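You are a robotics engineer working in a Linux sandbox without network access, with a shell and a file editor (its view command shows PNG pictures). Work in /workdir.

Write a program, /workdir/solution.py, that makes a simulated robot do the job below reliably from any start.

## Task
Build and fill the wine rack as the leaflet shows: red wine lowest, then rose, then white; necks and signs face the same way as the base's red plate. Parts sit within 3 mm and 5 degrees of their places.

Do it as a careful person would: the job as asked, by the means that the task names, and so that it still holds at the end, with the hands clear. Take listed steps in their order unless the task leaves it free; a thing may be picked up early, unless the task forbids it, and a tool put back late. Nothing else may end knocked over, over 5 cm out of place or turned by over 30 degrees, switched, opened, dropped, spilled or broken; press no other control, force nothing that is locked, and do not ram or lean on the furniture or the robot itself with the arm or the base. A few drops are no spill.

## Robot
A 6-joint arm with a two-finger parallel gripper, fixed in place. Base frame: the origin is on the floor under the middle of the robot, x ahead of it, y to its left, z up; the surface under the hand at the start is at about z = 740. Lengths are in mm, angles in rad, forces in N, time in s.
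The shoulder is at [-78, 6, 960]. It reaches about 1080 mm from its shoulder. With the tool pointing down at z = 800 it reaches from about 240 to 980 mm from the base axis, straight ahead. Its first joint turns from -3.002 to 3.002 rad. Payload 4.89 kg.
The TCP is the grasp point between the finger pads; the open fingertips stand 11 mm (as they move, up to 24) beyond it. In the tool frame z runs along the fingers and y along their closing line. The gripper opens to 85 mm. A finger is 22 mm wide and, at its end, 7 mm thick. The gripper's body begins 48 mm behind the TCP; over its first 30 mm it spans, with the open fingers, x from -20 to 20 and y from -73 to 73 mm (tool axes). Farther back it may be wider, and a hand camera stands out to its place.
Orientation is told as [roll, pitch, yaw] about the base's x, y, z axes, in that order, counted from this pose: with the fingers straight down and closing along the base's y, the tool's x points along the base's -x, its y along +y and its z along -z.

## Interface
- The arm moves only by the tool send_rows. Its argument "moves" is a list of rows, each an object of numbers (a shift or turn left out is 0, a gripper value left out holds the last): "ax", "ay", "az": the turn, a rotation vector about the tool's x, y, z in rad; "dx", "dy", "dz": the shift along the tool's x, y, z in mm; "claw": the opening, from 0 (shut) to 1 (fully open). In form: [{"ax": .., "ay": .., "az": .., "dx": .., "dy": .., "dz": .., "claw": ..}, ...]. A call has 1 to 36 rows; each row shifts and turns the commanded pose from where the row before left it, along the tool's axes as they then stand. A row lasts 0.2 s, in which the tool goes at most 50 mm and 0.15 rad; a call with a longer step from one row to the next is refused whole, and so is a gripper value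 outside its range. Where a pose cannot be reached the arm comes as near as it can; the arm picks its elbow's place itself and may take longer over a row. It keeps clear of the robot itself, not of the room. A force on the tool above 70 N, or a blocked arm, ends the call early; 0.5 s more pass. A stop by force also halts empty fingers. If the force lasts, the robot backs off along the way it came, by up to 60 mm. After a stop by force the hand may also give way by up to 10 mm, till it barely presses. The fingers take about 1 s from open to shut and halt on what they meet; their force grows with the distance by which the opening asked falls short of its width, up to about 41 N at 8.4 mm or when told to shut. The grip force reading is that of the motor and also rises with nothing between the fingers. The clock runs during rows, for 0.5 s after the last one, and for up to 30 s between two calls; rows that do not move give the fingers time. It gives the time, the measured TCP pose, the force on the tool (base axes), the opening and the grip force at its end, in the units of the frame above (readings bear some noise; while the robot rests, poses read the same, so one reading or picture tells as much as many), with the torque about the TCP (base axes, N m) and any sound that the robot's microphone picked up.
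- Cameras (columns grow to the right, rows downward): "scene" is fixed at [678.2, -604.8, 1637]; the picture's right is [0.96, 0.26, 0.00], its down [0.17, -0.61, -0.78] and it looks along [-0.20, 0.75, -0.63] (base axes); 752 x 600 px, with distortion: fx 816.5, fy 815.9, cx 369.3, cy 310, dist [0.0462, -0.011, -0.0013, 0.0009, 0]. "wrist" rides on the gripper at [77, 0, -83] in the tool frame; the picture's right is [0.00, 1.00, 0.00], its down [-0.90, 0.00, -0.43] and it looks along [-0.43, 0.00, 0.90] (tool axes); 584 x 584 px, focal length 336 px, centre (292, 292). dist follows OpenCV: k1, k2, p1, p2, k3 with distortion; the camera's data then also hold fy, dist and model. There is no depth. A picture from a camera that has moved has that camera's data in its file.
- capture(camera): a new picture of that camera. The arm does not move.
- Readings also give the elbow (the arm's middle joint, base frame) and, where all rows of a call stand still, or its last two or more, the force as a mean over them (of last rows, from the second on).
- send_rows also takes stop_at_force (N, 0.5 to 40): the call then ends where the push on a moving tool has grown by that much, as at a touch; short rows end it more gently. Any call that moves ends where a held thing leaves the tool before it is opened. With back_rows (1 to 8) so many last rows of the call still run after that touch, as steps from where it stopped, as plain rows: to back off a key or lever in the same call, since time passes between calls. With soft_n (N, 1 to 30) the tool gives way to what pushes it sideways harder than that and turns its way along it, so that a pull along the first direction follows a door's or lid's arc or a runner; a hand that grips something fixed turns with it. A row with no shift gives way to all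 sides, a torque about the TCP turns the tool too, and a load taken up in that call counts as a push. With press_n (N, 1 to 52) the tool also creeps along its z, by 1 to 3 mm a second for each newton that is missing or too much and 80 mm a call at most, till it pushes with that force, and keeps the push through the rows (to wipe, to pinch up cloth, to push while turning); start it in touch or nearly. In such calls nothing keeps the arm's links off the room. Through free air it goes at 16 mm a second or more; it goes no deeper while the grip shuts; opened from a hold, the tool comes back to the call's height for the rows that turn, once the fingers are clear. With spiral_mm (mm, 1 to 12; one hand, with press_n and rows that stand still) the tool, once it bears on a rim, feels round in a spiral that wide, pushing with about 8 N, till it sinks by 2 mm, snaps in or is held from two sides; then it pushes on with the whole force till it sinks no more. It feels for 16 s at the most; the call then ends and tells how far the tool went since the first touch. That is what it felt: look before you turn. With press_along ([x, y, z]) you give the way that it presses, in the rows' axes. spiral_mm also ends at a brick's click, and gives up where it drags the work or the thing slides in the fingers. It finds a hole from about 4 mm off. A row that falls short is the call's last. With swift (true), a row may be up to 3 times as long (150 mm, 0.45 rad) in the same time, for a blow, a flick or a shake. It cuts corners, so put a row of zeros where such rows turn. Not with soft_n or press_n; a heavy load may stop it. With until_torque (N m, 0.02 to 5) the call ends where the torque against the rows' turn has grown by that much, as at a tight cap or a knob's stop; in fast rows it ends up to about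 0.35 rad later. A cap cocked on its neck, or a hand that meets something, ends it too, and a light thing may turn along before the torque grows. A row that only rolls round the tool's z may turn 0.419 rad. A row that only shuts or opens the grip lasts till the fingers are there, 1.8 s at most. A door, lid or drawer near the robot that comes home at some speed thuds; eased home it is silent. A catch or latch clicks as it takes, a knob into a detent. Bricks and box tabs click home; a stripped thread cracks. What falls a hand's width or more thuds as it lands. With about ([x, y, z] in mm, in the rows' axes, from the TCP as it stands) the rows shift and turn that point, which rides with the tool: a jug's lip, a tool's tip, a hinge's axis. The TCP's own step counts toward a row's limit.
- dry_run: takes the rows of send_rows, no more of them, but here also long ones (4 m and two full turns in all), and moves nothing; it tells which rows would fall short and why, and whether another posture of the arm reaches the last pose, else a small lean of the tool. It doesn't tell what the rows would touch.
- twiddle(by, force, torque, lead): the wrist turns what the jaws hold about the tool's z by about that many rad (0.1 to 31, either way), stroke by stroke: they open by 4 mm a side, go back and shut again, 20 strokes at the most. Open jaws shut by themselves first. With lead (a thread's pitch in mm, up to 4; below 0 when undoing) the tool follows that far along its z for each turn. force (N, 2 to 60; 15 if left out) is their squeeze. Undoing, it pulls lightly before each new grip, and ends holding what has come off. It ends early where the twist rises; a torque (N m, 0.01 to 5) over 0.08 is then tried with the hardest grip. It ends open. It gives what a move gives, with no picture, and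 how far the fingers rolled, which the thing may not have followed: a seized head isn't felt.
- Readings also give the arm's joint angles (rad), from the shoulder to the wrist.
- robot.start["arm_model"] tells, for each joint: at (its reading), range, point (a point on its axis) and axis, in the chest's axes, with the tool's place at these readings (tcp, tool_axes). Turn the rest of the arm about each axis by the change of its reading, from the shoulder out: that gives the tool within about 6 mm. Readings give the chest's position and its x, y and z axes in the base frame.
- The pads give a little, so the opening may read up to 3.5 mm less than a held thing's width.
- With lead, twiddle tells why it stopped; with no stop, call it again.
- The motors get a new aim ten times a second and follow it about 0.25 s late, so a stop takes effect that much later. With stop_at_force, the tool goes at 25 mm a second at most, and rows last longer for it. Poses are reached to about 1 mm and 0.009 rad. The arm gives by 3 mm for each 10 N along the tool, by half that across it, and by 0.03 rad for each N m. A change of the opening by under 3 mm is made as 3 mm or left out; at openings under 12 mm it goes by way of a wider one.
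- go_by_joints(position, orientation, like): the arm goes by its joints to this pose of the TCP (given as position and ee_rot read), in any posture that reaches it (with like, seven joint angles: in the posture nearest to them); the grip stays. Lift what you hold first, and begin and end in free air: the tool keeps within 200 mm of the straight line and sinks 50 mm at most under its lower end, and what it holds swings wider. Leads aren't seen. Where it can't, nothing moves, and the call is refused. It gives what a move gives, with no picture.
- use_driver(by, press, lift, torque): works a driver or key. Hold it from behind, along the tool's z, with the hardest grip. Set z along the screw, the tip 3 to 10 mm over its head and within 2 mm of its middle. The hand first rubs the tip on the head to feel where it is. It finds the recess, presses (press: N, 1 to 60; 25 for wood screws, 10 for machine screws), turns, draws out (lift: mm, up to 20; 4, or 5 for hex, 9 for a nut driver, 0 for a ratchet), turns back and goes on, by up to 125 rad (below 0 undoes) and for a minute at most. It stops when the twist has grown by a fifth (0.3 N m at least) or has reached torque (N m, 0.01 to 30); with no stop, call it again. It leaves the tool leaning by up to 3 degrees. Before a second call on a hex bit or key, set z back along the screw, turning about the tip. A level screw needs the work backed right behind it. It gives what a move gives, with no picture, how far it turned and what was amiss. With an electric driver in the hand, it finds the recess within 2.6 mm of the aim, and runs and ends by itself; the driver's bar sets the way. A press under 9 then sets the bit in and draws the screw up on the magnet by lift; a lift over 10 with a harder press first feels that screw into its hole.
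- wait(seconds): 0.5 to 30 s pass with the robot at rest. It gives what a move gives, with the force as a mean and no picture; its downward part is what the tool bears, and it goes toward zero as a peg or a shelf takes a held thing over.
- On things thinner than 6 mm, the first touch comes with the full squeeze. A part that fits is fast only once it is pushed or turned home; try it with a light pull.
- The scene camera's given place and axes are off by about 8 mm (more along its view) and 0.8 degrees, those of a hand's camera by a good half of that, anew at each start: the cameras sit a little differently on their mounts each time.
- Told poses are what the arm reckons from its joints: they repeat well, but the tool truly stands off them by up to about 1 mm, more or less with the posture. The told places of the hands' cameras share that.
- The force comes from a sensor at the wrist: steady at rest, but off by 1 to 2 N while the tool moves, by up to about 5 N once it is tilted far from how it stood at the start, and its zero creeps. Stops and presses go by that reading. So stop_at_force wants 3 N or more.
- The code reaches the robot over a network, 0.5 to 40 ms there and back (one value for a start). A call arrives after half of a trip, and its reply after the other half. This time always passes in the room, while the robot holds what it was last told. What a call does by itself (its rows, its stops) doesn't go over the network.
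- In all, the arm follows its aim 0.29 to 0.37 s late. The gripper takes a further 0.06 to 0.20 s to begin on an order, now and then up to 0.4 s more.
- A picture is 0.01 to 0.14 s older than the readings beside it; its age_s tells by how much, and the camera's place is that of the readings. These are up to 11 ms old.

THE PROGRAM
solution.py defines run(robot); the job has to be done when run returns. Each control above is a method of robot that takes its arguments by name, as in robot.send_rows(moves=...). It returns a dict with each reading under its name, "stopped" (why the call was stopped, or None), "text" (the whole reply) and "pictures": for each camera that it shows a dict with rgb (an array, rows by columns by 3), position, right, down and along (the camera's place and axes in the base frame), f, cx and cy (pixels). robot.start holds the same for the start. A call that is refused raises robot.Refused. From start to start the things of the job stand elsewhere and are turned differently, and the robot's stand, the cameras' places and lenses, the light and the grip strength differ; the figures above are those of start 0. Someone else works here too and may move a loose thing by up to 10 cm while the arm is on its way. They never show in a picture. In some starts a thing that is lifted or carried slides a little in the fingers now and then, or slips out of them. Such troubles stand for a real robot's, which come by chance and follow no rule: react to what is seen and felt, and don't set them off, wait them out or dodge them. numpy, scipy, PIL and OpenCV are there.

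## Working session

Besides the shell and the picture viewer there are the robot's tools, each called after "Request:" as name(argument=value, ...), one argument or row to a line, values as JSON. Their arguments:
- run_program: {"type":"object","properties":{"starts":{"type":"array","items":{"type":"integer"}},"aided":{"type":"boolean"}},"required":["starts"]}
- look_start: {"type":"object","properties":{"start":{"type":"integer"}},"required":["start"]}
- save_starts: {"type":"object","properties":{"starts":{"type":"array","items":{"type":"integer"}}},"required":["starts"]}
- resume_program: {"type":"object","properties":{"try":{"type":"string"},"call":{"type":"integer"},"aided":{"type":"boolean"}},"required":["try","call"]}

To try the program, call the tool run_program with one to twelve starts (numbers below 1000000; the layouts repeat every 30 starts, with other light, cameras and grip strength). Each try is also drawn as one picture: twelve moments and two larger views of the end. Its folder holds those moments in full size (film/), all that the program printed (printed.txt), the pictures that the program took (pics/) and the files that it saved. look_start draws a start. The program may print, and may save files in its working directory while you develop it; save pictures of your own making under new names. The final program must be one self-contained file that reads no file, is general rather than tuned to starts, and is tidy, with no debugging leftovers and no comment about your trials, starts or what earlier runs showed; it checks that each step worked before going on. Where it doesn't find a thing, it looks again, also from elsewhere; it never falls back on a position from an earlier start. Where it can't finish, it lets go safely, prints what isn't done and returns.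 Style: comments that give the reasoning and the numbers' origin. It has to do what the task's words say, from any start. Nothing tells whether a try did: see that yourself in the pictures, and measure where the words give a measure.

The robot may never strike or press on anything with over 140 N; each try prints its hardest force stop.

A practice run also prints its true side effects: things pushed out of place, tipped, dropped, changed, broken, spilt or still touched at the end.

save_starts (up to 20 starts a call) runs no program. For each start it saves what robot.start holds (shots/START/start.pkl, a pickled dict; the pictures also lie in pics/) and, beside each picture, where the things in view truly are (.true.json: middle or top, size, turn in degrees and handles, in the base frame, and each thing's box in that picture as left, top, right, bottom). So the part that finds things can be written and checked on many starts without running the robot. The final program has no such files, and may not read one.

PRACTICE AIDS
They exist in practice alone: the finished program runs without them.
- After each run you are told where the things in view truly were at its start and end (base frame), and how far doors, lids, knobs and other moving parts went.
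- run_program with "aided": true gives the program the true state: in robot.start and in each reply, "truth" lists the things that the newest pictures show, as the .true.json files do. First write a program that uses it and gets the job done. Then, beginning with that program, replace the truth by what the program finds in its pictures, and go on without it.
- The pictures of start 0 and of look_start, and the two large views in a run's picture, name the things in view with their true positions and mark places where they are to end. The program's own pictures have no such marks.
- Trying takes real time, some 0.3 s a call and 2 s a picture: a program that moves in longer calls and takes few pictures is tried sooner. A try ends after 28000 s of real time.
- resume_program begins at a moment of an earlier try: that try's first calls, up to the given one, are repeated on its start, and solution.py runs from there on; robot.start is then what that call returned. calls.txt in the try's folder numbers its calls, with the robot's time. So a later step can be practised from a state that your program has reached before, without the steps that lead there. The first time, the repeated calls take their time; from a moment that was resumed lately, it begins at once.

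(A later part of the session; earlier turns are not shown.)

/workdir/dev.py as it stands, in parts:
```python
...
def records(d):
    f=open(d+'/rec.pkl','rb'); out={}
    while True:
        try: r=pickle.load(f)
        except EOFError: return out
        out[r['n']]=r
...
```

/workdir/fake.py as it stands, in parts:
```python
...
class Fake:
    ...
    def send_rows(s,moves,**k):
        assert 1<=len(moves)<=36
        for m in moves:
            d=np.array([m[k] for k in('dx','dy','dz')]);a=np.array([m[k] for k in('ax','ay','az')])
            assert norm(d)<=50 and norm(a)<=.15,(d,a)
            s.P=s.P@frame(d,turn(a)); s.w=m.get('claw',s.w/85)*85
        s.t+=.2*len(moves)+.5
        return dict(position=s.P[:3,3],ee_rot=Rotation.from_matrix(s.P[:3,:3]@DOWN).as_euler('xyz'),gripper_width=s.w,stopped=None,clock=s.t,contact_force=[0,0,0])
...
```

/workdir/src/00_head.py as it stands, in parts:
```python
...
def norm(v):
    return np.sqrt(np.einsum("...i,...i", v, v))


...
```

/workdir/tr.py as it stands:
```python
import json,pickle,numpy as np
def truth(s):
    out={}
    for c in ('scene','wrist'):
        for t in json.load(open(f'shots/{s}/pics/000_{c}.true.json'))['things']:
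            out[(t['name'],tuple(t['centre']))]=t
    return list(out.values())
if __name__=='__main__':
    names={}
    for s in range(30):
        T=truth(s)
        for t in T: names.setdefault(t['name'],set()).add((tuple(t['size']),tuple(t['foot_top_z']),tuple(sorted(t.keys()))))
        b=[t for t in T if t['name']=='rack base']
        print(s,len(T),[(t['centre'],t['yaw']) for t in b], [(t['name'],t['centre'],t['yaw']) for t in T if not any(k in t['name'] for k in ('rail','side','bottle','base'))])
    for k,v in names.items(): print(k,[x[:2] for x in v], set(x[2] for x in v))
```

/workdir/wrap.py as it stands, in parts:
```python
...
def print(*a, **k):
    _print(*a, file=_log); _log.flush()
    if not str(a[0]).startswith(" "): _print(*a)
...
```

View /workdir/v/a.png

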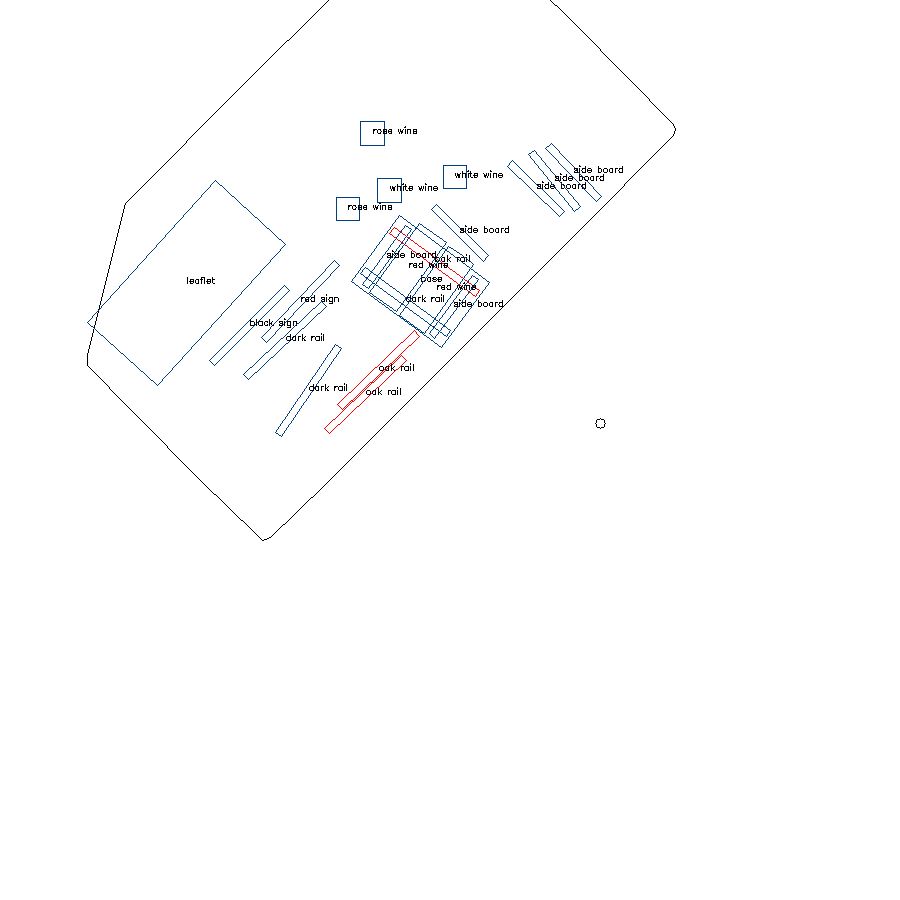

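```bash
cd /workdir && grep -n "==\|Setback\|slipped\|found\|gripped" runs/025_start215/log.txt | tail -30; cat q.py; python q.py runs/025_start215 150 199
```

```text
25: == 0 oak rail True t 60 cost 2.0 0.0 [ 0. -0.  1.]
30:   gripped None 16.0 23.0 [-0.1  0.   0.1] [0.805 0.002]
47: == 1 dark rail True t 116 cost 2.0 0.0 [ 0. -0.  1.]
52:   gripped None 16.0 23.1 [ 0.6 -0.3 -0.3] [0.317 0.007]
71: == 2 red wine True t 152 cost 3.62 1.2 [ 0.  1. -0.]
76:   gripped None 51.7 22.5 [ 1.6  0.2 -1.5] [0.443 0.004]
91: == 3 red wine True t 196 cost 3.81 0.4 [ 0.  1. -0.]
96:   gripped None 51.3 22.3 [ 1.5 -0.5 -1.7] [0.921 0.007]
113: == 4 side board True t 238 cost 2.15 0.0 [ 0. -0.  1.]
118:   gripped None 16.0 22.9 [-0.3 -0.1  0.4] [0.912 0.01 ]
139: == 5 side board True t 275 cost 2.0 0.0 [ 0. -0.  1.]
144:   gripped None 16.0 23.0 [ 0.4 -0.4  0.2] [1.049 0.006]
166: == 6 oak rail True t 312 cost 4.31 0.0 [0. 0. 1.]
171:   gripped None 16.0 23.4 [ 0.1 -1.2  2.2] [0.165 0.005]
173:Setback: the arm was stopped: stopped in row 5: the held thing left the tool; the commanded pose is now the measured one.
175:The oak rail has slipped out.
201:   found oak rail [129. 544. 758.] [0. 0. 1.] True
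202: == 6 oak rail False t 346 cost 3.33 0 [0. 0. 1.]
207:   gripped None 0.0 17.1 [ 0.5 -0.4  0.1] [1.026 0.004]
210: == 6 red sign False t 396 cost 4.33 0 [-0. -0.  1.]
215:   gripped None 0.0 16.4 [ 0.  -0.5  0.5] [0.592 0.007]
from dev import *
d=sys.argv[1]; R=records(d)
for n in range(int(sys.argv[2]),int(sys.argv[3])+1):
    r=R[n]
    if r['name']=='capture': print(n,'capture'); continue
    rd=r['reading']; mv=r['args'].get('moves',[])
    tot=np.sum([[m.get(k,0) for k in ('dx','dy','dz','ax','ay','az')] for m in mv],0) if mv else None
    print(n,r['name'],len(mv),tot,{k:v for k,v in r['args'].items() if k!='moves'},mv[0].get('claw') if mv else '',np.round(rd['position'],1),np.round(rd['ee_rot'],3),np.round(rd['contact_force'],1),round(rd['gripper_width'],1),rd['stopped'],np.round(np.delete(rd['joint angles'],2),2))
    if len(sys.argv)>4: print(rd['text'])
150 send_rows 9 [-64.611   5.976 -90.625   0.01    0.186  -0.111] {} None [263.3 355.3 986.1] [-0.003  0.171  2.623] [ 0.4 -0.5 -0.3] 27.2 None [ 0.82 -0.17  2.15  2.03  1.74 -1.81]
151 capture
152 send_rows 9 [-238.87   -66.302  -78.312    0.168   -0.073    0.052] {} None [  81.3  534.8 1031.3] [-0.178  0.093  2.576] [ 1.2  0.1 -0.6] 27.2 None [ 1.35  0.06  1.85  2.05  1.72 -1.25]
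153 capture
154 send_rows 11 [ 33.465 -47.802 175.734  -0.189  -0.07    0.265] {} 0.3411764705882353 [142.7 555.1 863. ] [-0.002  0.     2.323] [ 0.5 -0.2  0. ] 27.2 None [ 1.18  0.35  1.92  2.28  1.57 -1.14]
155 capture
156 send_rows 4 [ 0.115 -0.241 25.    -0.002  0.     0.004] {} None [143.  554.9 838.2] [0.    0.002 2.314] [ 0.1 -0.3  0.4] 27.2 None [ 1.18  0.39  1.95  2.34  1.57 -1.13]
157 send_rows 13 [-0.302 -0.191 60.2    0.    -0.002 -0.005] {'stop_at_force': 5.0} None [142.9 555.1 777.9] [0.    0.002 2.323] [ 0.8 -0.6  0.3] 27.2 None [ 1.18  0.51  1.98  2.48  1.57 -1.14]
158 send_rows 2 [0. 0. 0. 0. 0. 0.] {} 0.0 [142.9 555.1 777.9] [0.    0.002 2.323] [ 0.1 -1.2  2.2] 16.0 None [ 1.18  0.51  1.98  2.48  1.57 -1.14]
159 send_rows 7 [  0.068   0.    -34.      0.      0.      0.   ] {} None [143.1 554.7 812.4] [0.    0.002 2.323] [ 0.3 -0.5 -1. ] 16.0 None [ 1.18  0.44  1.96  2.4   1.57 -1.14]
160 send_rows 31 [  18.808 -146.489 -190.993   -0.001   -0.001    2.263] {} None [143.8 554.6 941.9] [0.    0.002 2.323] [ 0.4 -0.1 -0.4] 0.0 stopped in row 5: the held thing left the tool; the commanded pose is now the measured one [ 1.18  0.24  1.83  2.07  1.57 -1.14]
161 send_rows 2 [0. 0. 0. 0. 0. 0.] {} 0.0 [143.8 554.7 942. ] [0.    0.002 2.323] [ 0.4 -0.1 -0.4] 0.0 None [ 1.18  0.24  1.83  2.07  1.57 -1.14]
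162 wait 0 None {'seconds': 3}  [143.8 554.7 942. ] [0.    0.002 2.323] [ 0.1 -0.4 -0.3] 0.0 None [ 1.18  0.24  1.83  2.07  1.57 -1.14]
163 send_rows 17 [-101.044  -14.332 -164.545   -0.112    0.346   -1.386] {} None [  29.2  601.2 1088.1] [ 0.311  0.187 -2.538] [ 0.7 -0.5  0.2] 0.0 None [ 1.53  0.34  1.31  1.5   1.9  -2.16]
164 capture
165 send_rows 9 [-65.266  59.247   2.693   0.195   0.19    0.644] {} None [ -11.4  522.2 1070.5] [-0.117  0.461  3.1  ] [ 0.8 -0.1 -0.3] 0.0 None [ 1.66  0.08  1.76  1.9   2.04 -1.48]
166 capture
167 send_rows 8 [111.028   9.939   0.667   0.015  -0.353   0.587] {} None [  91.5  483.5 1100.7] [-0.256  0.002  2.573] [ 0.5 -0.2 -0.8] 0.0 None [ 1.26 -0.17  1.92  2.    1.64 -1.32]
168 capture
169 send_rows 8 [ 69.039 -65.987   1.734  -0.191  -0.21   -0.537] {} None [ 180.9  524.4 1107.3] [-0.087 -0.129  3.126] [ 0.1 -0.3  0.3] 0.0 None [ 1.02  0.04  1.63  1.68  1.42 -2.1 ]
170 capture
171 send_rows 8 [-13.047 -88.668   1.306  -0.273   0.029  -0.552] {} None [ 148.8  607.2 1107.2] [ 0.126 -0.108 -2.601] [ 0.3 -0.8  0.8] 0.0 None [ 1.22  0.36  1.2   1.4   1.6  -2.47]
172 capture
173 send_rows 34 [ 89.125 -23.208  74.3    -0.049  -0.24    4.159] {} None [ 178.2  462.3 1022.7] [ 0.178  0.239 -0.467] [ 0.5 -0.3 -0.1] 0.0 None [ 0.89 -0.14  2.08  2.06  1.3   1.4 ]
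174 capture
175 send_rows 14 [209.157  55.015 186.05    0.129  -0.258   0.331] {} 0.011764705882352941 [ 37.  642.1 873.5] [ 0.     0.004 -0.82 ] [ 0.4 -0.8  0.3] 0.0 None [1.4  0.5  1.67 2.16 1.57 2.22]
176 capture
177 send_rows 4 [-1.058 -1.217 25.261  0.    -0.004 -0.007] {} None [ 36.7 640.6 848.6] [ 0.005 -0.003 -0.81 ] [ 0.4 -0.9  0.4] 0.0 None [1.4  0.53 1.69 2.22 1.58 2.21]
178 send_rows 13 [-0.002 -0.135 60.363  0.005  0.003  0.003] {'stop_at_force': 5.0} None [ 36.7 640.  789. ] [ 0.     0.004 -0.811] [ 0.4 -0.3  0.1] 0.0 None [1.4  0.62 1.73 2.35 1.57 2.21]
179 send_rows 2 [0. 0. 0. 0. 0. 0.] {} 0.0 [ 36.7 640.  789.1] [ 0.     0.004 -0.811] [ 0.5 -0.4  0.1] 0.0 None [1.4  0.62 1.73 2.35 1.57 2.21]
180 send_rows 15 [-74.594  -0.115  -0.298   0.      0.      0.   ] {'stop_at_force': 20.0} None [ 88.2 585.4 789.3] [ 0.     0.003 -0.81 ] [ 0.  -0.6 -0.1] 0.0 None [1.29 0.52 1.9  2.43 1.57 2.1 ]
181 send_rows 2 [0. 0. 0. 0. 0. 0.] {} 0.011764705882352941 [ 88.2 585.5 789.2] [ 0.     0.003 -0.81 ] [-0.1 -0.3  0.1] 0.0 None [1.29 0.53 1.9  2.43 1.57 2.1 ]
182 send_rows 7 [  0.   0. -45.   0.   0.   0.] {} None [ 88.  585.3 834.3] [ 0.     0.003 -0.81 ] [ 0.3 -0.7 -0.2] 0.0 None [1.29 0.45 1.88 2.32 1.57 2.1 ]
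183 send_rows 14 [-209.027  -48.009 -214.481   -0.144    0.233   -0.325] {} None [ 223.5  409.7 1024.3] [ 0.187  0.211 -0.471] [ 0.5  0.1 -0.7] 0.0 None [ 0.73 -0.24  2.14  2.    1.31  1.23]
184 capture
185 send_rows 10 [-33.525 273.845  40.049   0.085  -0.007  -0.515] {} None [ 327.3  666.3 1030.3] [0.183 0.11  0.033] [ 0.6 -0.5 -0.6] 0.0 None [0.93 0.47 1.31 1.85 1.37 0.92]
186 capture
187 send_rows 15 [169.777  75.016 182.723   0.117  -0.161   0.799] {} 0.011764705882352941 [179.4 805.4 871.8] [ 0.    -0.004 -0.773] [ 0.5 -0.9  0.4] 0.0 None [1.26 0.88 0.99 1.87 1.57 2.03]
188 capture
189 send_rows 4 [-0.542  0.82  25.565  0.     0.004  0.001] {} None [180.3 805.  846.4] [ 0.    -0.004 -0.773] [ 0.4 -0.8  0. ] 0.0 None [1.26 0.91 1.01 1.92 1.57 2.03]
190 send_rows 13 [ 0.441  0.477 60.163  0.     0.004  0.001] {'stop_at_force': 5.0} None [180.6 805.1 785.8] [-0.005  0.005 -0.773] [ 0.7 -0.7  0.5] 0.0 None [1.25 0.97 1.05 2.02 1.56 2.03]
191 send_rows 2 [0. 0. 0. 0. 0. 0.] {} 0.0 [180.7 805.1 786. ] [-0.005  0.005 -0.773] [ 0.  -0.5  0.5] 0.0 None [1.25 0.97 1.05 2.02 1.56 2.03]
192 send_rows 15 [-74.451  -0.266  -0.371   0.      0.      0.   ] {'stop_at_force': 20.0} None [234.3 752.7 785.5] [-0.005  0.005 -0.773] [-0.1 -0.2  0.2] 0.0 None [1.17 0.88 1.24 2.12 1.56 1.94]
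193 send_rows 2 [0. 0. 0. 0. 0. 0.] {} 0.011764705882352941 [234.3 752.6 785.6] [-0.005  0.005 -0.773] [ 0.1 -0.3  0.1] 0.0 None [1.17 0.88 1.24 2.12 1.57 1.94]
194 send_rows 7 [  0.   0. -45.   0.   0.   0.] {} None [234.  752.6 830.5] [-0.005  0.005 -0.773] [ 0.3 -0.6 -0.6] 0.0 None [1.17 0.82 1.22 2.04 1.57 1.94]
195 send_rows 14 [-200.82   -47.892 -219.032   -0.163    0.204   -0.286] {} None [ 368.   582.8 1025.2] [ 0.197  0.19  -0.474] [ 0.5 -0.1 -0.6] 0.0 None [0.79 0.3  1.58 2.02 1.33 1.3 ]
196 capture
197 send_rows 5 [ 15.109  15.376 -77.041  -0.     -0.     -0.   ] {} None [ 367.6  583.2 1105.1] [ 0.197  0.19  -0.476] [ 0.5 -0.2 -0.9] 0.0 None [0.79 0.26 1.42 1.82 1.33 1.3 ]Traceback (most recent call last):
  File "/workdir/q.py", line 4, in <module>
    r=R[n]
      ~^^^
KeyError: 198
```

```bash
cd /workdir && grep -n -B8 "SHORT" runs/025_start212/log.txt | head -40; cat mkres.py wrap.py
```

```text
292-   locate base 12 0.65 651.0 [0.261 0.002]
293-  # 263
294-   in hand [0.98] 0.98 [ 0.17 -0.05  0.02] [0.    0.004 0.001]
295-   locate base 12 0.73 587.0 [0.314 0.001]
296-   off [ 0.47 -0.07  0.3 ] 0.0032
297-  # 265 stopped: stopped in row 16: the force on the tool changed by as much as was asked; the commanded pose now lies on the row's line, as far along as the tool got
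298-   down [-0.37  0.17  3.  ] [ 0.1 -0.5  0.5]
299-   pushed [ 0.13  0.47 -0.5 ] [-1.1  0.9 15. ]
300:SHORT [ 0.76  0.32  1.65  1.97  1.57 -0.13] [] [7.02 0.01]
import sys,pickle,base64,zlib,glob,os
from dev import records
d,n=sys.argv[1],int(sys.argv[2]); R=records(d); st=(R.get(n+1) or R[n])['state']
assert R[n]['name']!='capture'
blob=base64.b64encode(zlib.compress(pickle.dumps(st))).decode()
tail=f'''
import base64 as _b64, zlib as _z
_ST=_pk.loads(_z.decompress(_b64.b64decode("{blob}")))
_N0={n}
_B1=Builder
class Builder(_B1):
    def __init__(self, robot):
        robot.start=dict(robot.start); real=View.__init__; learn=Table.learn
        robot.start["pictures"]={{"wrist":None}}; View.__init__=lambda *a:None; Table.learn=lambda *a:None
        super().__init__(robot); View.__init__=real; Table.learn=learn; robot.n=_N0
        self.lens.offset,self.lens.doubt=_ST["lens"]; self.table.outline(_ST["hull"]); self.table.tone=_ST["tone"]
        self.table.samples=[np.tile(_ST["tone"],(20000,1))]
        for k,P,b,f in _ST["things"]:
            t=Thing(k,P); t.faced=f; self.things.append(t)
            if b is not None: self.built[t]=b
        if _ST["load"]: self.load=(Thing(_ST["load"][0],self.arm.pose@_ST["load"][1]),_ST["load"][1])
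        for t,l in zip(self.things,_ST.get("level",[])): t.level=l
        if _ST.get("move") and self.load: g,p,gr=_ST["move"]; self.move=Move(0,self.load[0],Grasp(*gr),g,p)
        self.resumed=True
    def advance(self):
        if self.resumed:
            self.resumed=False
            if "_first" in globals(): return _first(self)
            raise Setback("resumed",self.arm.pose[:3,3])
        super().advance()
    def put(self):
        if self.resumed: self.resumed=False
        super().put()
    def holds(self):
        if self.resumed and self.arm.opening<8 or self.move is None: raise Setback("resumed",self.arm.pose[:3,3])
        return super().holds()
    def recover(self,s):
        self.resumed=False; super().recover(s)
'''
src=''.join(open(f).read() for f in sorted(glob.glob('src/*.py')))+open('wrap.py').read()+tail+''.join(open(f).read() for f in sys.argv[3:])
open('solution.py','w').write(src); compile(src,'solution.py','exec')


# ---- DEV wrapper
import pickle as _pk, time as _tm, traceback as _tb
np.set_printoptions(precision=3, suppress=True, linewidth=200, legacy="1.25")
_run, _print, _B = run, print, Builder
_log, _cur = open("log.txt", "w"), {}
def print(*a, **k):
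    _print(*a, file=_log); _log.flush()
    if not str(a[0]).startswith(" "): _print(*a)
class Builder(_B):
    def __init__(self, robot):
        super().__init__(robot); _cur["b"] = self
def _state():
    b = _cur.get("b")
    if b is None: return None
    return dict(things=[(t.kind, t.pose.copy(), b.built.get(t), t.faced) for t in b.things], load=b.load and (b.load[0].kind, b.load[1].copy()),
                lens=(b.lens.offset.copy(), b.lens.doubt), hull=b.table.hull, tone=b.table.tone,
                level=[t.level for t in b.things], move=b.move and b.move.grasp and (b.move.goal, b.move.place, tuple(b.move.grasp)))
class _R:
    def __init__(self, r): self.r, self.start, self.Refused, self.n, self.f = r, r.start, r.Refused, 0, open("rec.pkl", "wb"); self.last = r.start
    def __getattr__(self, name):
        def call(**k):
            st = _state(); out = getattr(self.r, name)(**k); self.n += 1
            rec = dict(n=self.n, name=name, state=st)
            if name == "capture":
                p = dict(out["pictures"][k["camera"]]); p["rgb"] = cv2.imencode(".png", np.ascontiguousarray(p["rgb"]))[1]
                rec.update(picture=p, opening=self.last["gripper_width"]); _print("  #", self.n, file=_log)
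            else:
                self.last = out; rec.update(args=k, reading={a: b for a, b in out.items() if a != "pictures"})
                if out["stopped"]: _print("  #", self.n, "stopped:", out["stopped"], file=_log)
            _pk.dump(rec, self.f); self.f.flush()
            return out
        return call
def run(robot):
    t0 = _tm.time()
    try: _run(_R(robot))
    except Exception: print("CRASH " + _tb.format_exc()[-700:])
    print("real s", round(_tm.time() - t0), "cpu", round(_tm.process_time()))
```

```bash
cd /workdir && cat src/40_fit.py src/10_kin.py
```

```text
# ---------------------------------------------------------------- fitting edges

STEP = 0.5  # pixels between the samples across an edge
# How far a pose may be expected to lie off, as a shift and a turn in level axes.
ON_TABLE = np.array([20, 20, 1e-3, 1e-6, 1e-6, 0.2])
IN_PLACE = np.array([3, 3, 3, 0.03, 0.03, 0.03])
SEATED = np.array([3, 3, 1e-3, 1e-6, 1e-6, 0.03])
SWAY = np.array([0.3] * 3 + [0.001] * 3)  # the told poses' error, from posture to posture


class Trace:
    """The picture's contrast across a thing's expected edges."""

    def __init__(self, view, thing, others, reach):
        self.view, self.thing = view, thing
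        points, along = thing.outline(view.eye, 4 / view.f)
        seen = view.sees(points, [t for t in others if t is not thing], 0.5)
        points, along = points[seen], along[seen]
        seen = ~thing.hides(view.eye, points + (5.0 if thing.is_bottle else 1.5) * unit(view.eye - points), -0.3)
        points, along = points[seen], along[seen]
        self.points, self.along = points, along
        self.pixels = pixels = view.pixels(points)
        tangent = unit(view.pixels(points + along) - pixels)
        self.normal = normal = tangent[:, ::-1] * [1, -1]
        # Pixels across the edge for each mm that its point moves.
        depth = (points - view.eye) @ view.pose[:3, 2]
        slant = np.sum(normal * (pixels - view.centre), 1) / view.f
        self.pull = np.c_[normal, -slant] @ view.pose[:3, :3].T * (view.f / depth)[:, None]
        # Two edges under 3 pixels apart blur into each other.
        apart = pixels[None] - pixels[:, None]
        aside = np.abs(np.einsum("ijk,ik->ij", apart, normal))
        beside = np.abs(np.einsum("ijk,ik->ij", apart, tangent)) < 2.5
        self.clean = ~(beside & (aside > 0.5) & (aside < 2.8) & (np.abs(tangent @ tangent.T) > 0.8)).any(1)
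        half = int(reach / STEP) + 1
        self.offsets = np.arange(-half, half + 1) * STEP
        wide = np.arange(-half - 1, half + 2) * STEP
        line = pixels[:, None] + normal[:, None] * wide[:, None]
        colours = sum(view.sample(view.smooth, line + k * tangent[:, None]) for k in (-1.2, 0, 1.2)) / 3
        self.slope = norm(colours[:, 2:] - colours[:, :-2]) * (view.sample(view.free, line[:, 1:-1]) > 0)
        # Contrast counts relative to the brightness, and levels off, so that dark parts count as well.
        floor = 1.5 + 0.035 * norm(colours[:, 1:-1])
        self.contrast = self.slope ** 2 / (self.slope ** 2 + floor ** 2)

    def lever(self, origin):
        """Pixels across each edge for a shift and a turn about the origin."""
        return np.c_[self.pull, np.cross(self.points - origin, self.pull)]

    def peaks(self, width):
        """Where the edges truly are (pixels off), and how much each one counts."""
        slope = self.slope
        top = (slope[:, 1:-1] >= slope[:, :-2]) & (slope[:, 1:-1] > slope[:, 2:])
        merit = top * np.sqrt(slope[:, 1:-1]) * np.exp(-0.5 * (self.offsets[1:-1] / width) ** 2)
        rows, best = np.arange(len(slope)), merit.argmax(1) + 1
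        a, b, c = slope[rows, best - 1], slope[rows, best], slope[rows, best + 1]
        offset = self.offsets[best] + STEP * 0.5 * (a - c) / np.minimum(a - 2 * b + c, -1e-6)
        found = top[rows, best - 1] & (a > 0) & (c > 0)
        return np.where(found, offset, 0), found * self.contrast[rows, best]


def moved(pose, twist, origin):
    """The pose after a turn about the origin and a shift, both in base axes."""
    axes = turn(twist[3:])
    return frame(origin + twist[:3] + axes @ (pose[:3, 3] - origin), axes @ pose[:3, :3])


def snap(group, views, others, ranges, axes):
    """Moves a rigid group to where its edges have the most contrast.

    `ranges` maps up to three of the six freedoms (in `axes`) to how far each is
    searched. All edges move together, so a neighbouring edge can't lead astray.
    """
    origin = np.mean([t.middle for t in group], 0)
    near = min(norm(v.eye - origin) for v in views)
    span = sum(r * (1 if k < 3 else 120) for k, r in ranges.items())
    traces = [Trace(v, t, others, min(span * v.f / near, 45) + 2) for v in views for t in group]
    traces = [t for t in traces if len(t.points)]
    if not traces:
        return
    pixel = near / views[0].f  # mm
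    grids = [np.linspace(-r, r, 2 * int(np.clip(r * (1 if k < 3 else 100) / pixel / 1.2, 1, 12)) + 1)
             for k, r in ranges.items()]
    tries = np.zeros((np.prod([len(g) for g in grids]), 6), np.float32)
    tries[:, list(ranges)] = list(itertools.product(*grids))
    tries = tries @ np.kron(np.eye(2), axes.T).astype(np.float32)
    score = np.zeros(len(tries))
    for trace in traces:
        worth = cv2.GaussianBlur((trace.contrast * trace.slope ** 0.25).astype(np.float32), (7, 1), 1.2)
        column = trace.lever(origin).astype(np.float32) @ tries.T / STEP + len(trace.offsets) // 2
        column = np.clip(column + 0.5, 0, len(trace.offsets) - 1).astype(np.int32)
        score += np.take_along_axis(worth, column, 1).sum(0)
    for thing in group:
        thing.pose = moved(thing.pose, tries[score.argmax()].astype(float), origin)


def refine(groups, views, others, spread, axes=np.eye(3), lens=None, widths=(2.5, 1.5, 1.0)):
    """Least-squares fit of rigid groups of things to their edges in the views.

    `spread` holds each group to its present pose, along `axes`. With `lens`, the
    camera's mount and each view's own small error are fitted as well.
    """
    count = len(groups) + (1 + len(views) if lens else 0)
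    into = np.kron(np.eye(2), axes)
    stiffness = np.zeros((6 * count, 6 * count))
    total = np.zeros((count, 6))
    for k in range(count):
        block = (into @ np.diag(spread ** -2.0) @ into.T if k < len(groups)
                 else np.diag((MOUNT_SPREAD if k == len(groups) else SWAY) ** -2.0))
        stiffness[6 * k:6 * k + 6, 6 * k:6 * k + 6] = block
    if lens:
        total[len(groups)] = np.r_[lens.offset[:3, 3], turn_of(lens.offset[:3, :3])]
    for width in widths:
        origins = [np.mean([t.middle for t in group], 0) for group in groups]
        terms = []
        for (g, group), (v, view) in itertools.product(enumerate(groups), enumerate(views)):
            for thing in group:
                trace = Trace(view, thing, others, 2 * width + 1)
                if len(trace.points) < 3:
                    continue
                offset, weight = trace.peaks(width)
                lever, blocks = trace.lever(origins[g]), [g]
                if lens:
                    camera = -trace.lever(view.eye) @ np.kron(np.eye(2), view.pose[:3, :3])
                    lever, blocks = np.c_[lever, camera, camera], [g, len(groups), len(groups) + 1 + v]
                index = (6 * np.array(blocks)[:, None] + np.arange(6)).ravel()
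                terms.append((index, lever, offset, weight * np.where(trace.clean, 1, 0.05)))
        step = np.zeros(6 * count)
        for scale in np.array([1, 0.5, 0.3, 0.3]) * width:  # outliers lose their weight step by step
            left, right = stiffness.copy(), -stiffness @ total.ravel()
            for index, lever, offset, weight in terms:
                weight = weight / (1 + ((offset - lever @ step[index]) / scale) ** 2) ** 2
                left[np.ix_(index, index)] += lever.T @ (lever * weight[:, None])
                right[index] += lever.T @ (weight * offset)
            step = np.linalg.solve(left, right)
        step = step.reshape(count, 6)
        total += step
        for group, twist, origin in zip(groups, step, origins):
            for thing in group:
                thing.pose = moved(thing.pose, twist, origin)
        if lens:
            lens.offset = twist_frame(total[len(groups)])
            for view, twist in zip(views, total[len(groups) + 1:]):
                view.sway = twist_frame(twist)


def matches(thing, views, others):
    """For points on a thing's edges: whether each shows where expected, and whether its edge runs lengthwise."""
    hits, lengthwise = [np.zeros(0, bool)], [np.zeros(0, bool)]
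    for view in views:
        trace = Trace(view, thing, others, 3)
        if len(trace.points):
            offset, weight = trace.peaks(1.0)
            allowed = np.maximum(0.9, 0.6 * norm(trace.pull))
            hits.append(((np.abs(offset) < allowed) & (weight > 0.3))[trace.clean])
            lengthwise.append((np.abs(trace.along @ thing.pose[:3, 2 if thing.is_bottle else 0]) > 0.5)[trace.clean])
    return np.concatenate(hits), np.concatenate(lengthwise)


def support(thing, views, others):
    """The share of a thing's edges that show where expected, and how many were checked.

    Lengthwise and crosswise edges count half each: a part that has moved along
    itself still has its long edges in place.
    """
    hits, lengthwise = matches(thing, views, others)
    shares = [hits[pick].mean() for pick in (lengthwise, ~lengthwise) if pick.sum() >= 3]
    return (float(np.mean(shares)) if shares else 0.0), len(hits)


# ---------------------------------------------------------------- the arm's kinematics

DOWN = np.diag([-1.0, 1.0, -1.0])  # the tool's axes at ee_rot = 0
# Link sizes as robot.start["arm_model"] gives them: the first joint's axis at
# shoulder height, upper arm, forearm, the wrist's two offsets, wrist to TCP.
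HUB = np.array([60.0, 0.0, 960.0])
UPPER_ARM, FOREARM, WRIST_ASIDE, WRIST_AHEAD, HAND_LENGTH = 425.0, 392.0, 134.0, 100.0, 242.0
# The joints' ranges, cut to where dry_run lets the arm pass its own body. The elbow also keeps
# off full stretch and the fifth joint off zero, where the arm would swing wildly for a small step.
JOINT_LOW = np.array([-1.25, -0.7, 0.15, 0.2, 0.35, -3.02])
JOINT_HIGH = np.array([2.15, 1.9, 2.7, 4.6, 2.54, 3.02])


def arm_points(q):
    """The tool's pose, and elbow, forearm's end and both wrist centres."""
    out = np.array([np.cos(q[0]), np.sin(q[0]), 0.0])
    aside = np.array([-out[1], out[0], 0.0])
    elbow = HUB + UPPER_ARM * (np.sin(q[1]) * out + np.cos(q[1]) * EZ)
    end = elbow + FOREARM * (np.sin(q[1] + q[2]) * out + np.cos(q[1] + q[2]) * EZ)
    pitch = q[1] + q[2] - q[3]
    first = end + WRIST_ASIDE * aside
    second = first + WRIST_AHEAD * (np.cos(pitch) * out - np.sin(pitch) * EZ)
    axes = (turn(EZ * q[0]) @ turn(EY * pitch) @ turn(EX * (np.pi / 2 - q[4]))
            @ turn(-EZ * q[5]) @ DOWN)
    return frame(second + HAND_LENGTH * axes[:, 2], axes), elbow, end, first, second


def joints_for(pose):
    """The joint angles for a tool pose in the start's posture, or None."""
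    axes = pose[:3, :3]
    wrist = pose[:3, 3] - HAND_LENGTH * axes[:, 2] - HUB
    radius = np.hypot(wrist[0], wrist[1])
    if radius < WRIST_ASIDE + 80:  # nearer, the hand would meet the arm's foot
        return None
    q0 = np.arctan2(wrist[1], wrist[0]) - np.arcsin(WRIST_ASIDE / radius)
    out = np.array([np.cos(q0), np.sin(q0), 0.0])
    ahead = unit(np.cross(axes[:, 2], [-out[1], out[0], 0.0]))
    pitch = np.arctan2(-ahead[2], ahead @ out)
    end = wrist - WRIST_AHEAD * ahead
    a, b = end @ out, end[2]
    bend = (a * a + b * b - UPPER_ARM ** 2 - FOREARM ** 2) / (2 * UPPER_ARM * FOREARM)
    if abs(bend) > 1:
        return None
    q2 = np.arccos(bend)
    q1 = np.arctan2(a, b) - np.arctan2(FOREARM * np.sin(q2), UPPER_ARM + FOREARM * bend)
    q3 = wrap(q1 + q2 - pitch - 1.8) + 1.8
    rest = (turn(EZ * q0) @ turn(EY * pitch)).T @ axes @ DOWN
    q = np.array([q0, q1, q2, q3, np.pi / 2 - np.arctan2(-rest[1, 2], rest[2, 2]),
                  np.arctan2(rest[0, 1], rest[0, 0])])
    return q if np.all((q > JOINT_LOW) & (q < JOINT_HIGH)) else None


def strain(q):
    """A cost for joints near the ends of their ranges, where a small correction may be out of reach."""
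    spare = np.minimum(q - JOINT_LOW, JOINT_HIGH - q)
    return np.maximum(1 - spare / 0.22, 0).sum() * 3 if spare.min() > 0.04 else np.inf


def bearing(point):
    """Direction of a point as seen from the arm's first axis."""
    return np.arctan2(point[1] - HUB[1], point[0] - HUB[0])
```

```bash
cd /workdir && python q.py runs/025_start212 264 270 v | cut -c1-420; for d in runs/02[45]*; do grep -B2 SHORT $d/log.txt | cut -c1-140; done | head -70
```

```text
   sits red wine True [ 0.18  0.28 -0.  ] 0.009
 == 3 red wine True t 233 cost 9.7 1.2 [-0.  1. -0.]
SHORT [0.21 0.53 1.22 1.86 1.37 0.71] [] [7.05 0.01]
SHORT [0.17 0.42 1.43 2.03 1.32 1.2 ] [] [6.92 0.02]
SHORT [0.28 0.6  1.07 1.76 1.45 0.26] [] [6.46 0.02]
SHORT [0.16 0.32 1.63 2.22 1.31 1.74] [] [7.01 0.02]
SHORT [0.18 0.36 1.5  2.12 1.32 0.68] [] [7.47 0.02]
SHORT [0.25 0.42 1.38 2.03 1.42 0.24] [] [7.36 0.02]
SHORT [0.12 0.29 1.68 2.28 1.25 1.16] [] [7.05 0.02]
SHORT [ 0.32  0.44  1.33  2.01  1.51 -0.18] [] [7.07 0.02]
SHORT [0.13 0.23 1.72 2.33 1.26 0.65] [] [7.54 0.02]
SHORT [0.22 0.27 1.62 2.24 1.37 0.21] [] [7.43 0.02]
SHORT [0.07 0.17 1.88 2.48 1.18 1.12] [] [7.67 0.02]
SHORT [ 0.3   0.28  1.58  2.24  1.48 -0.2 ] [] [7.26 0.02]
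SHORT [0.18 0.13 1.82 2.41 1.32 0.18] [] [7.78 0.02]
SHORT [0.08 0.09 1.92 2.49 1.2  0.61] [] [8.17 0.02]
SHORT [0.01 0.06 2.06 2.64 1.11 1.08] [] [8.2  0.02]
SHORT [ 0.27  0.14  1.78  2.41  1.45 -0.21] [] [7.71 0.02]
SHORT [ 0.12 -0.02  2.    2.54  1.26  0.16] [] [8.2  0.02]
SHORT [ 0.02 -0.04  2.09  2.61  1.12  0.56] [] [8.28 0.02]
SHORT [ 0.23 -0.    1.97  2.54  1.4  -0.23] [] [7.73 0.02]
SHORT [-0.06 -0.05  2.22  2.75  1.02  1.03] [] [7.91 0.02]
SHORT [ 0.06 -0.16  2.16  2.62  1.19  0.11] [] [8.99 0.02]
SHORT [-0.06 -0.18  2.24  2.66  1.04  0.5 ] [] [8.55 0.02]
SHORT [ 0.18 -0.15  2.13  2.64  1.35 -0.26] [] [8.62 0.02]
SHORT [-0.16 -0.19  2.36  2.78  0.92  0.95] [] [8.38 0.01]
SHORT [-0.03 -0.32  2.29  2.62  1.11  0.05] [] [9.38 0.01]
SHORT [ 0.12 -0.31  2.27  2.68  1.29 -0.29] [] [8.86 0.02]
SHORT [-0.18 -0.34  2.37  2.65  0.95  0.42] [] [8.74 0.02]
SHORT [ 0.26 -0.29  2.29  2.78  1.46 -0.65] [] [8.19 0.02]
SHORT [ 0.02 -0.5   2.39  2.64  1.2  -0.36] [] [9.38 0.02]
   down [-0.37  0.17  3.  ] [ 0.1 -0.5  0.5]
   pushed [ 0.13  0.47 -0.5 ] [-1.1  0.9 15. ]
SHORT [ 0.76  0.32  1.65  1.97  1.57 -0.13] [] [7.02 0.01]
   off [-1.29  0.08  0.15] 0.0126
   down [0.29 1.02 0.15] [-1.4 -0.9  3.9]
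SHORT [0.71 0.74 0.87 1.5  1.6  1.42] [] [5.16 0.  ]
   down [ 0.56 -0.45  5.04] [-0.1 -1.  -1.3]
   pushed [ 0.06  0.75 -1.66] [-1.9 -1.7 14.1]
SHORT [0.64 0.21 1.78 1.99 1.6  1.56] [] [6.4  0.01]
   down [-0.22 -0.31  3.23] [-0.6 -0.8 -1.1]
   pushed [ 0.48 -0.01 -0.17] [-4.  -1.6 17.5]
SHORT [ 0.37  0.16  2.08  2.25  1.57 -0.21] [] [7.4 0. ]
   down [-0.14 -0.42  2.87] [ 0.3  0.3 -0.1]
   pushed [ 0.16  0.08 -0.43] [-3.2 -2.9 16.5]
SHORT [ 0.54  0.4   1.75  2.14  1.57 -0.35] [] [7.22 0.  ]
--
   down [-0.2  -0.15  2.97] [ 0.2 -0.7  1. ]
   pushed [ 0.2   0.25 -0.63] [-2.9 -2.9 15.9]
SHORT [ 0.54  0.4   1.76  2.16  1.57 -0.35] [] [7. 0.]
   down [-0.4  -0.21  3.75] [0.2 0.2 1.5]
   pushed [ 0.4   0.09 -0.15] [-2.6  0.9 15.1]
SHORT [0.79 0.6  1.02 1.63 1.57 0.1 ] [] [8.03 0.  ]
   down [ 0.45 -0.73  3.61] [-0.1  0.3 -1.4]
   pushed [-0.15  0.07 -2.79] [ 0.3 -1.4  7.8]
SHORT [0.96 0.17 1.61 1.77 1.62 1.75] [] [5.13 0.01]Traceback (most recent call last):
  File "/workdir/q.py", line 2, in <module>
    d=sys.argv[1]; R=records(d)
                     ~~~~~~~^^^
  File "/workdir/dev.py", line 24, in records
    f=open(d+'/rec.pkl','rb'); out={}
FileNotFoundError: [Errno 2] No such file or directory: 'runs/025_start212/rec.pkl'
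```

```bash
cd /workdir && ls -la runs/025_start212; ls runs/*/rec.pkl | wc -l; ls runs/02[345]*/rec.pkl; sed -n 262,272p runs/025_start212/calls.txt | cut -c1-400; du -sh runs; df -h . | tail -1
```

```text
total 1412
drwxr-xr-x  2 agent agent    4096 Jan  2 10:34 .
drwxr-xr-x 96 agent agent    4096 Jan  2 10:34 ..
-rw-r--r--  1 agent agent    9213 Jan  1  1970 calls.txt
-rw-r--r--  1 agent agent 1265206 Jan  1  1970 film.png
-rw-r--r--  1 agent agent   21408 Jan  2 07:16 log.txt
-rw-r--r--  1 agent agent     147 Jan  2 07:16 printed.txt
-rw-r--r--  1 agent agent  127995 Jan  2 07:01 solution.py
27
runs/023_start160/rec.pkl
runs/023_start164/rec.pkl
runs/025_start215/rec.pkl
262 571.8 s send_rows
263 571.8 s capture
264 573.7 s send_rows
265 577.4 s send_rows
266 579.3 s send_rows
267 581.6 s send_rows
268 583.7 s send_rows
269 586.2 s send_rows
270 586.3 s capture
271 588.2 s send_rows
272 588.2 s capture
743M	runs
/dev/vda        252G  2.6G   79G   4% /
```

```bash
cd /workdir && cat > k2.py <<'E'
from dev import *
import glob
for f in sorted(glob.glob('runs/*/rec.pkl')):
    d=f[:-8]
    try: R=records(d)
    except Exception as e: continue
    for n,r in R.items():
        if r['name']=='send_rows' and r['args'].get('stop_at_force') and not r['reading']['stopped'] and np.linalg.norm(r['reading']['contact_force'])>7:
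            print(d,n)
            for k in range(n-1,n+3):
                if k in R and R[k]['name']=='send_rows':
                    rd=R[k]['reading']; mv=R[k]['args']['moves']
                    print('  ',k,len(mv),np.round(np.sum([[m.get(c,0) for c in ('dx','dy','dz')] for m in mv],0),1),np.round(rd['position'],1),np.round(rd['contact_force'],1),round(rd['gripper_width'],1),(rd['stopped'] or '')[:20], [l for l in rd['text'].split('\n') if 'command' in l or 'mean' in l])
E
timeout 500 python k2.py | cut -c1-330 | head -50
```

```text
runs/014_start18 57
   56 6 [ 1.2  0.5 20.6] [554.7 544.  814.8] [-0.2  0.3 -0.3] 16.1  []
   57 11 [ 0.1  0.  20.4] [555.9 543.4 802.1] [-1.3 -5.8 17.5] 16.1  []
   58 5 [ -0.1   0.  -12. ] [554.9 544.6 805.4] [ 0.4 -1.3 -1.6] 16.1  []
runs/015_start18 58
   57 6 [ 0.5 -0.5 22.2] [554.2 544.5 813.4] [-0.5  0.  -0.7] 16.1  []
   58 11 [-0.2 -0.1 20.1] [555.2 543.8 801.8] [-0.4 -2.1 16.5] 16.1  []
   59 5 [ -1.1  -0.  -28.5] [554.7 543.4 822.1] [ 0.1  0.  -1.4] 16.1  []
   60 5 [  0.8   0.7 -13.2] [555.1 544.8 834.5] [-0.1 -0.5 -1.5] 16.1  []
runs/015_start18 84
   83 6 [-0.8  0.2 22. ] [554.7 543.7 814.6] [-0.3  0.3 -0.6] 16.1  []
   84 11 [ 0.8  0.  20.5] [554.7 543.9 801. ] [-3.4 -2.1 13.8] 16.1  []
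   85 5 [ -0.9   0.1 -26.9] [554.5 544.  819.9] [-0.1  0.6 -1.3] 16.1  []
   86 5 [  0.2  -0.4 -16.2] [553.7 543.9 836. ] [-0.1  0.4 -1.4] 16.1  []
runs/015_start18 162
   161 6 [ 1.7 -1.6 23.1] [549.1 545.3 812.2] [-0.2  0.3 -1.2] 16.1  []
   162 11 [ 1.1  0.  20.1] [549.7 545.5 799.2] [ 1.   0.5 13.5] 16.1  []
   163 5 [ -1.9   0.5 -27.1] [549.2 544.8 819.3] [ 0.   0.4 -1.7] 16.1  []
   164 5 [ -0.4   1.8 -14.7] [549.9 546.4 833.7] [ 0.2  0.2 -1.5] 16.1  []
```

```bash
cd /workdir && cp solution.py sol_025.py && cat > solution.py <<'E'
import numpy as np
def run(robot):
    def show(r): print(np.round(r["position"],1), np.round(r["contact_force"],1), r["gripper_width"], r["stopped"], [l for l in r["text"].split("\n") if "command" in l or "mean" in l or "short" in l])
    show(robot.start)
    show(robot.send_rows(moves=[dict(claw=27/85), dict(dz=0)]))
    show(robot.send_rows(moves=[dict(dz=0), dict(dz=0)]))
    show(robot.send_rows(moves=[dict(dz=-9)]*5+[dict(dz=0)]))
    show(robot.send_rows(moves=[dict(dz=0), dict(dz=0)]))
E
```

```text
(no output)
```

Request:
resume_program(
  try="025_start212",
  call=266,
)

```text
start 212: the program ran to its end; ended at 586 s after 4 calls; force stops 0; side effects: none; picture: runs/026_start212/film.png
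truly, at the start (base frame, mm): rack base middle [467.0, 451.0, 758.0], turned -39.0 degrees; dark neck rail middle [213.0, 606.0, 762.0], turned -46.0 degrees; oak bottle rail middle [148.0, 449.0, 758.0], turned -50.0 degrees; red wine quarter bottle middle [373.0, 226.0, 834.0], turned -133.0 degrees; red wine quarter bottle middle [650.0, 523.0, 834.0], turned 62.0 degrees; pale side board middle [512.0, 212.0, 773.0], turned 42.0 degrees; pale side board middle [560.0, 180.0, 773.0], turned 47.0 degrees; dark neck rail middle [248.0, 627.0, 762.0], turned -43.0 degrees; oak bottle rail middle [138.0, 550.0, 758.0], turned -43.0 degrees; rose wine quarter bottle middle [837.0, 61.0, 834.0], turned -78.0 degrees; rose wine quarter bottle middle [716.0, 452.0, 834.0], turned -127.0 degrees; pale side board middle [564.0, 117.0, 773.0], turned 45.0 degrees; pale side board middle [613.0, 103.0, 773.0], turned 44.0 degrees; dark neck rail middle [267.0, 674.0, 762.0], turned -50.0 degrees; oak bottle rail middle [197.0, 574.0, 758.0], turned -46.0 degrees; white wine quarter bottle middle [686.0, 285.0, 834.0], turned 6.0 degrees
truly, at the end (base frame, mm): rack base middle [467.0, 451.0, 758.0], turned -39.0 degrees; dark neck rail middle [213.0, 606.0, 762.0], turned -46.0 degrees; oak bottle rail middle [502.0, 494.0, 860.0], turned 141.0 degrees; red wine quarter bottle middle [504.0, 432.0, 812.0], turned -39.0 degrees; red wine quarter bottle middle [441.0, 482.0, 812.0], turned -39.0 degrees; pale side board middle [396.0, 509.0, 821.0], turned 51.0 degrees; pale side board middle [539.0, 393.0, 821.0], turned -129.0 degrees; dark neck rail middle [433.0, 408.0, 864.0], turned 141.0 degrees; oak bottle rail middle [502.0, 494.0, 782.0], turned 141.0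 degrees; rose wine quarter bottle middle [441.0, 482.0, 890.0], turned 141.0 degrees; rose wine quarter bottle middle [504.0, 432.0, 890.0], turned -39.0 degrees; pale side board middle [396.0, 509.0, 899.0], turned 51.0 degrees; pale side board middle [613.0, 103.0, 773.0], turned 44.0 degrees; dark neck rail middle [433.0, 408.0, 786.0], turned 141.0 degrees; oak bottle rail middle [197.0, 574.0, 758.0], turned -46.0 degrees; white wine quarter bottle middle [686.0, 285.0, 834.0], turned 6.0 degrees
[395.9 509.  933.1] [-1.1  0.9 15. ] 15.8 None []
[395.9 509.  933.2] [1.  0.3 0.4] 27.4 None ['mean force: [0.89, 0.18, 0.36]']
[395.9 509.  933.2] [0.9 0.1 0.1] 27.4 None ['mean force: [0.88, 0.14, 0.2]']
[396.1 508.3 970.8] [ 0.7  0.2 -0.5] 27.4 None []
[396.1 508.3 970.7] [ 0.7  0.1 -0.4] 27.4 None ['mean force: [0.73, 0.12, -0.44]']
```

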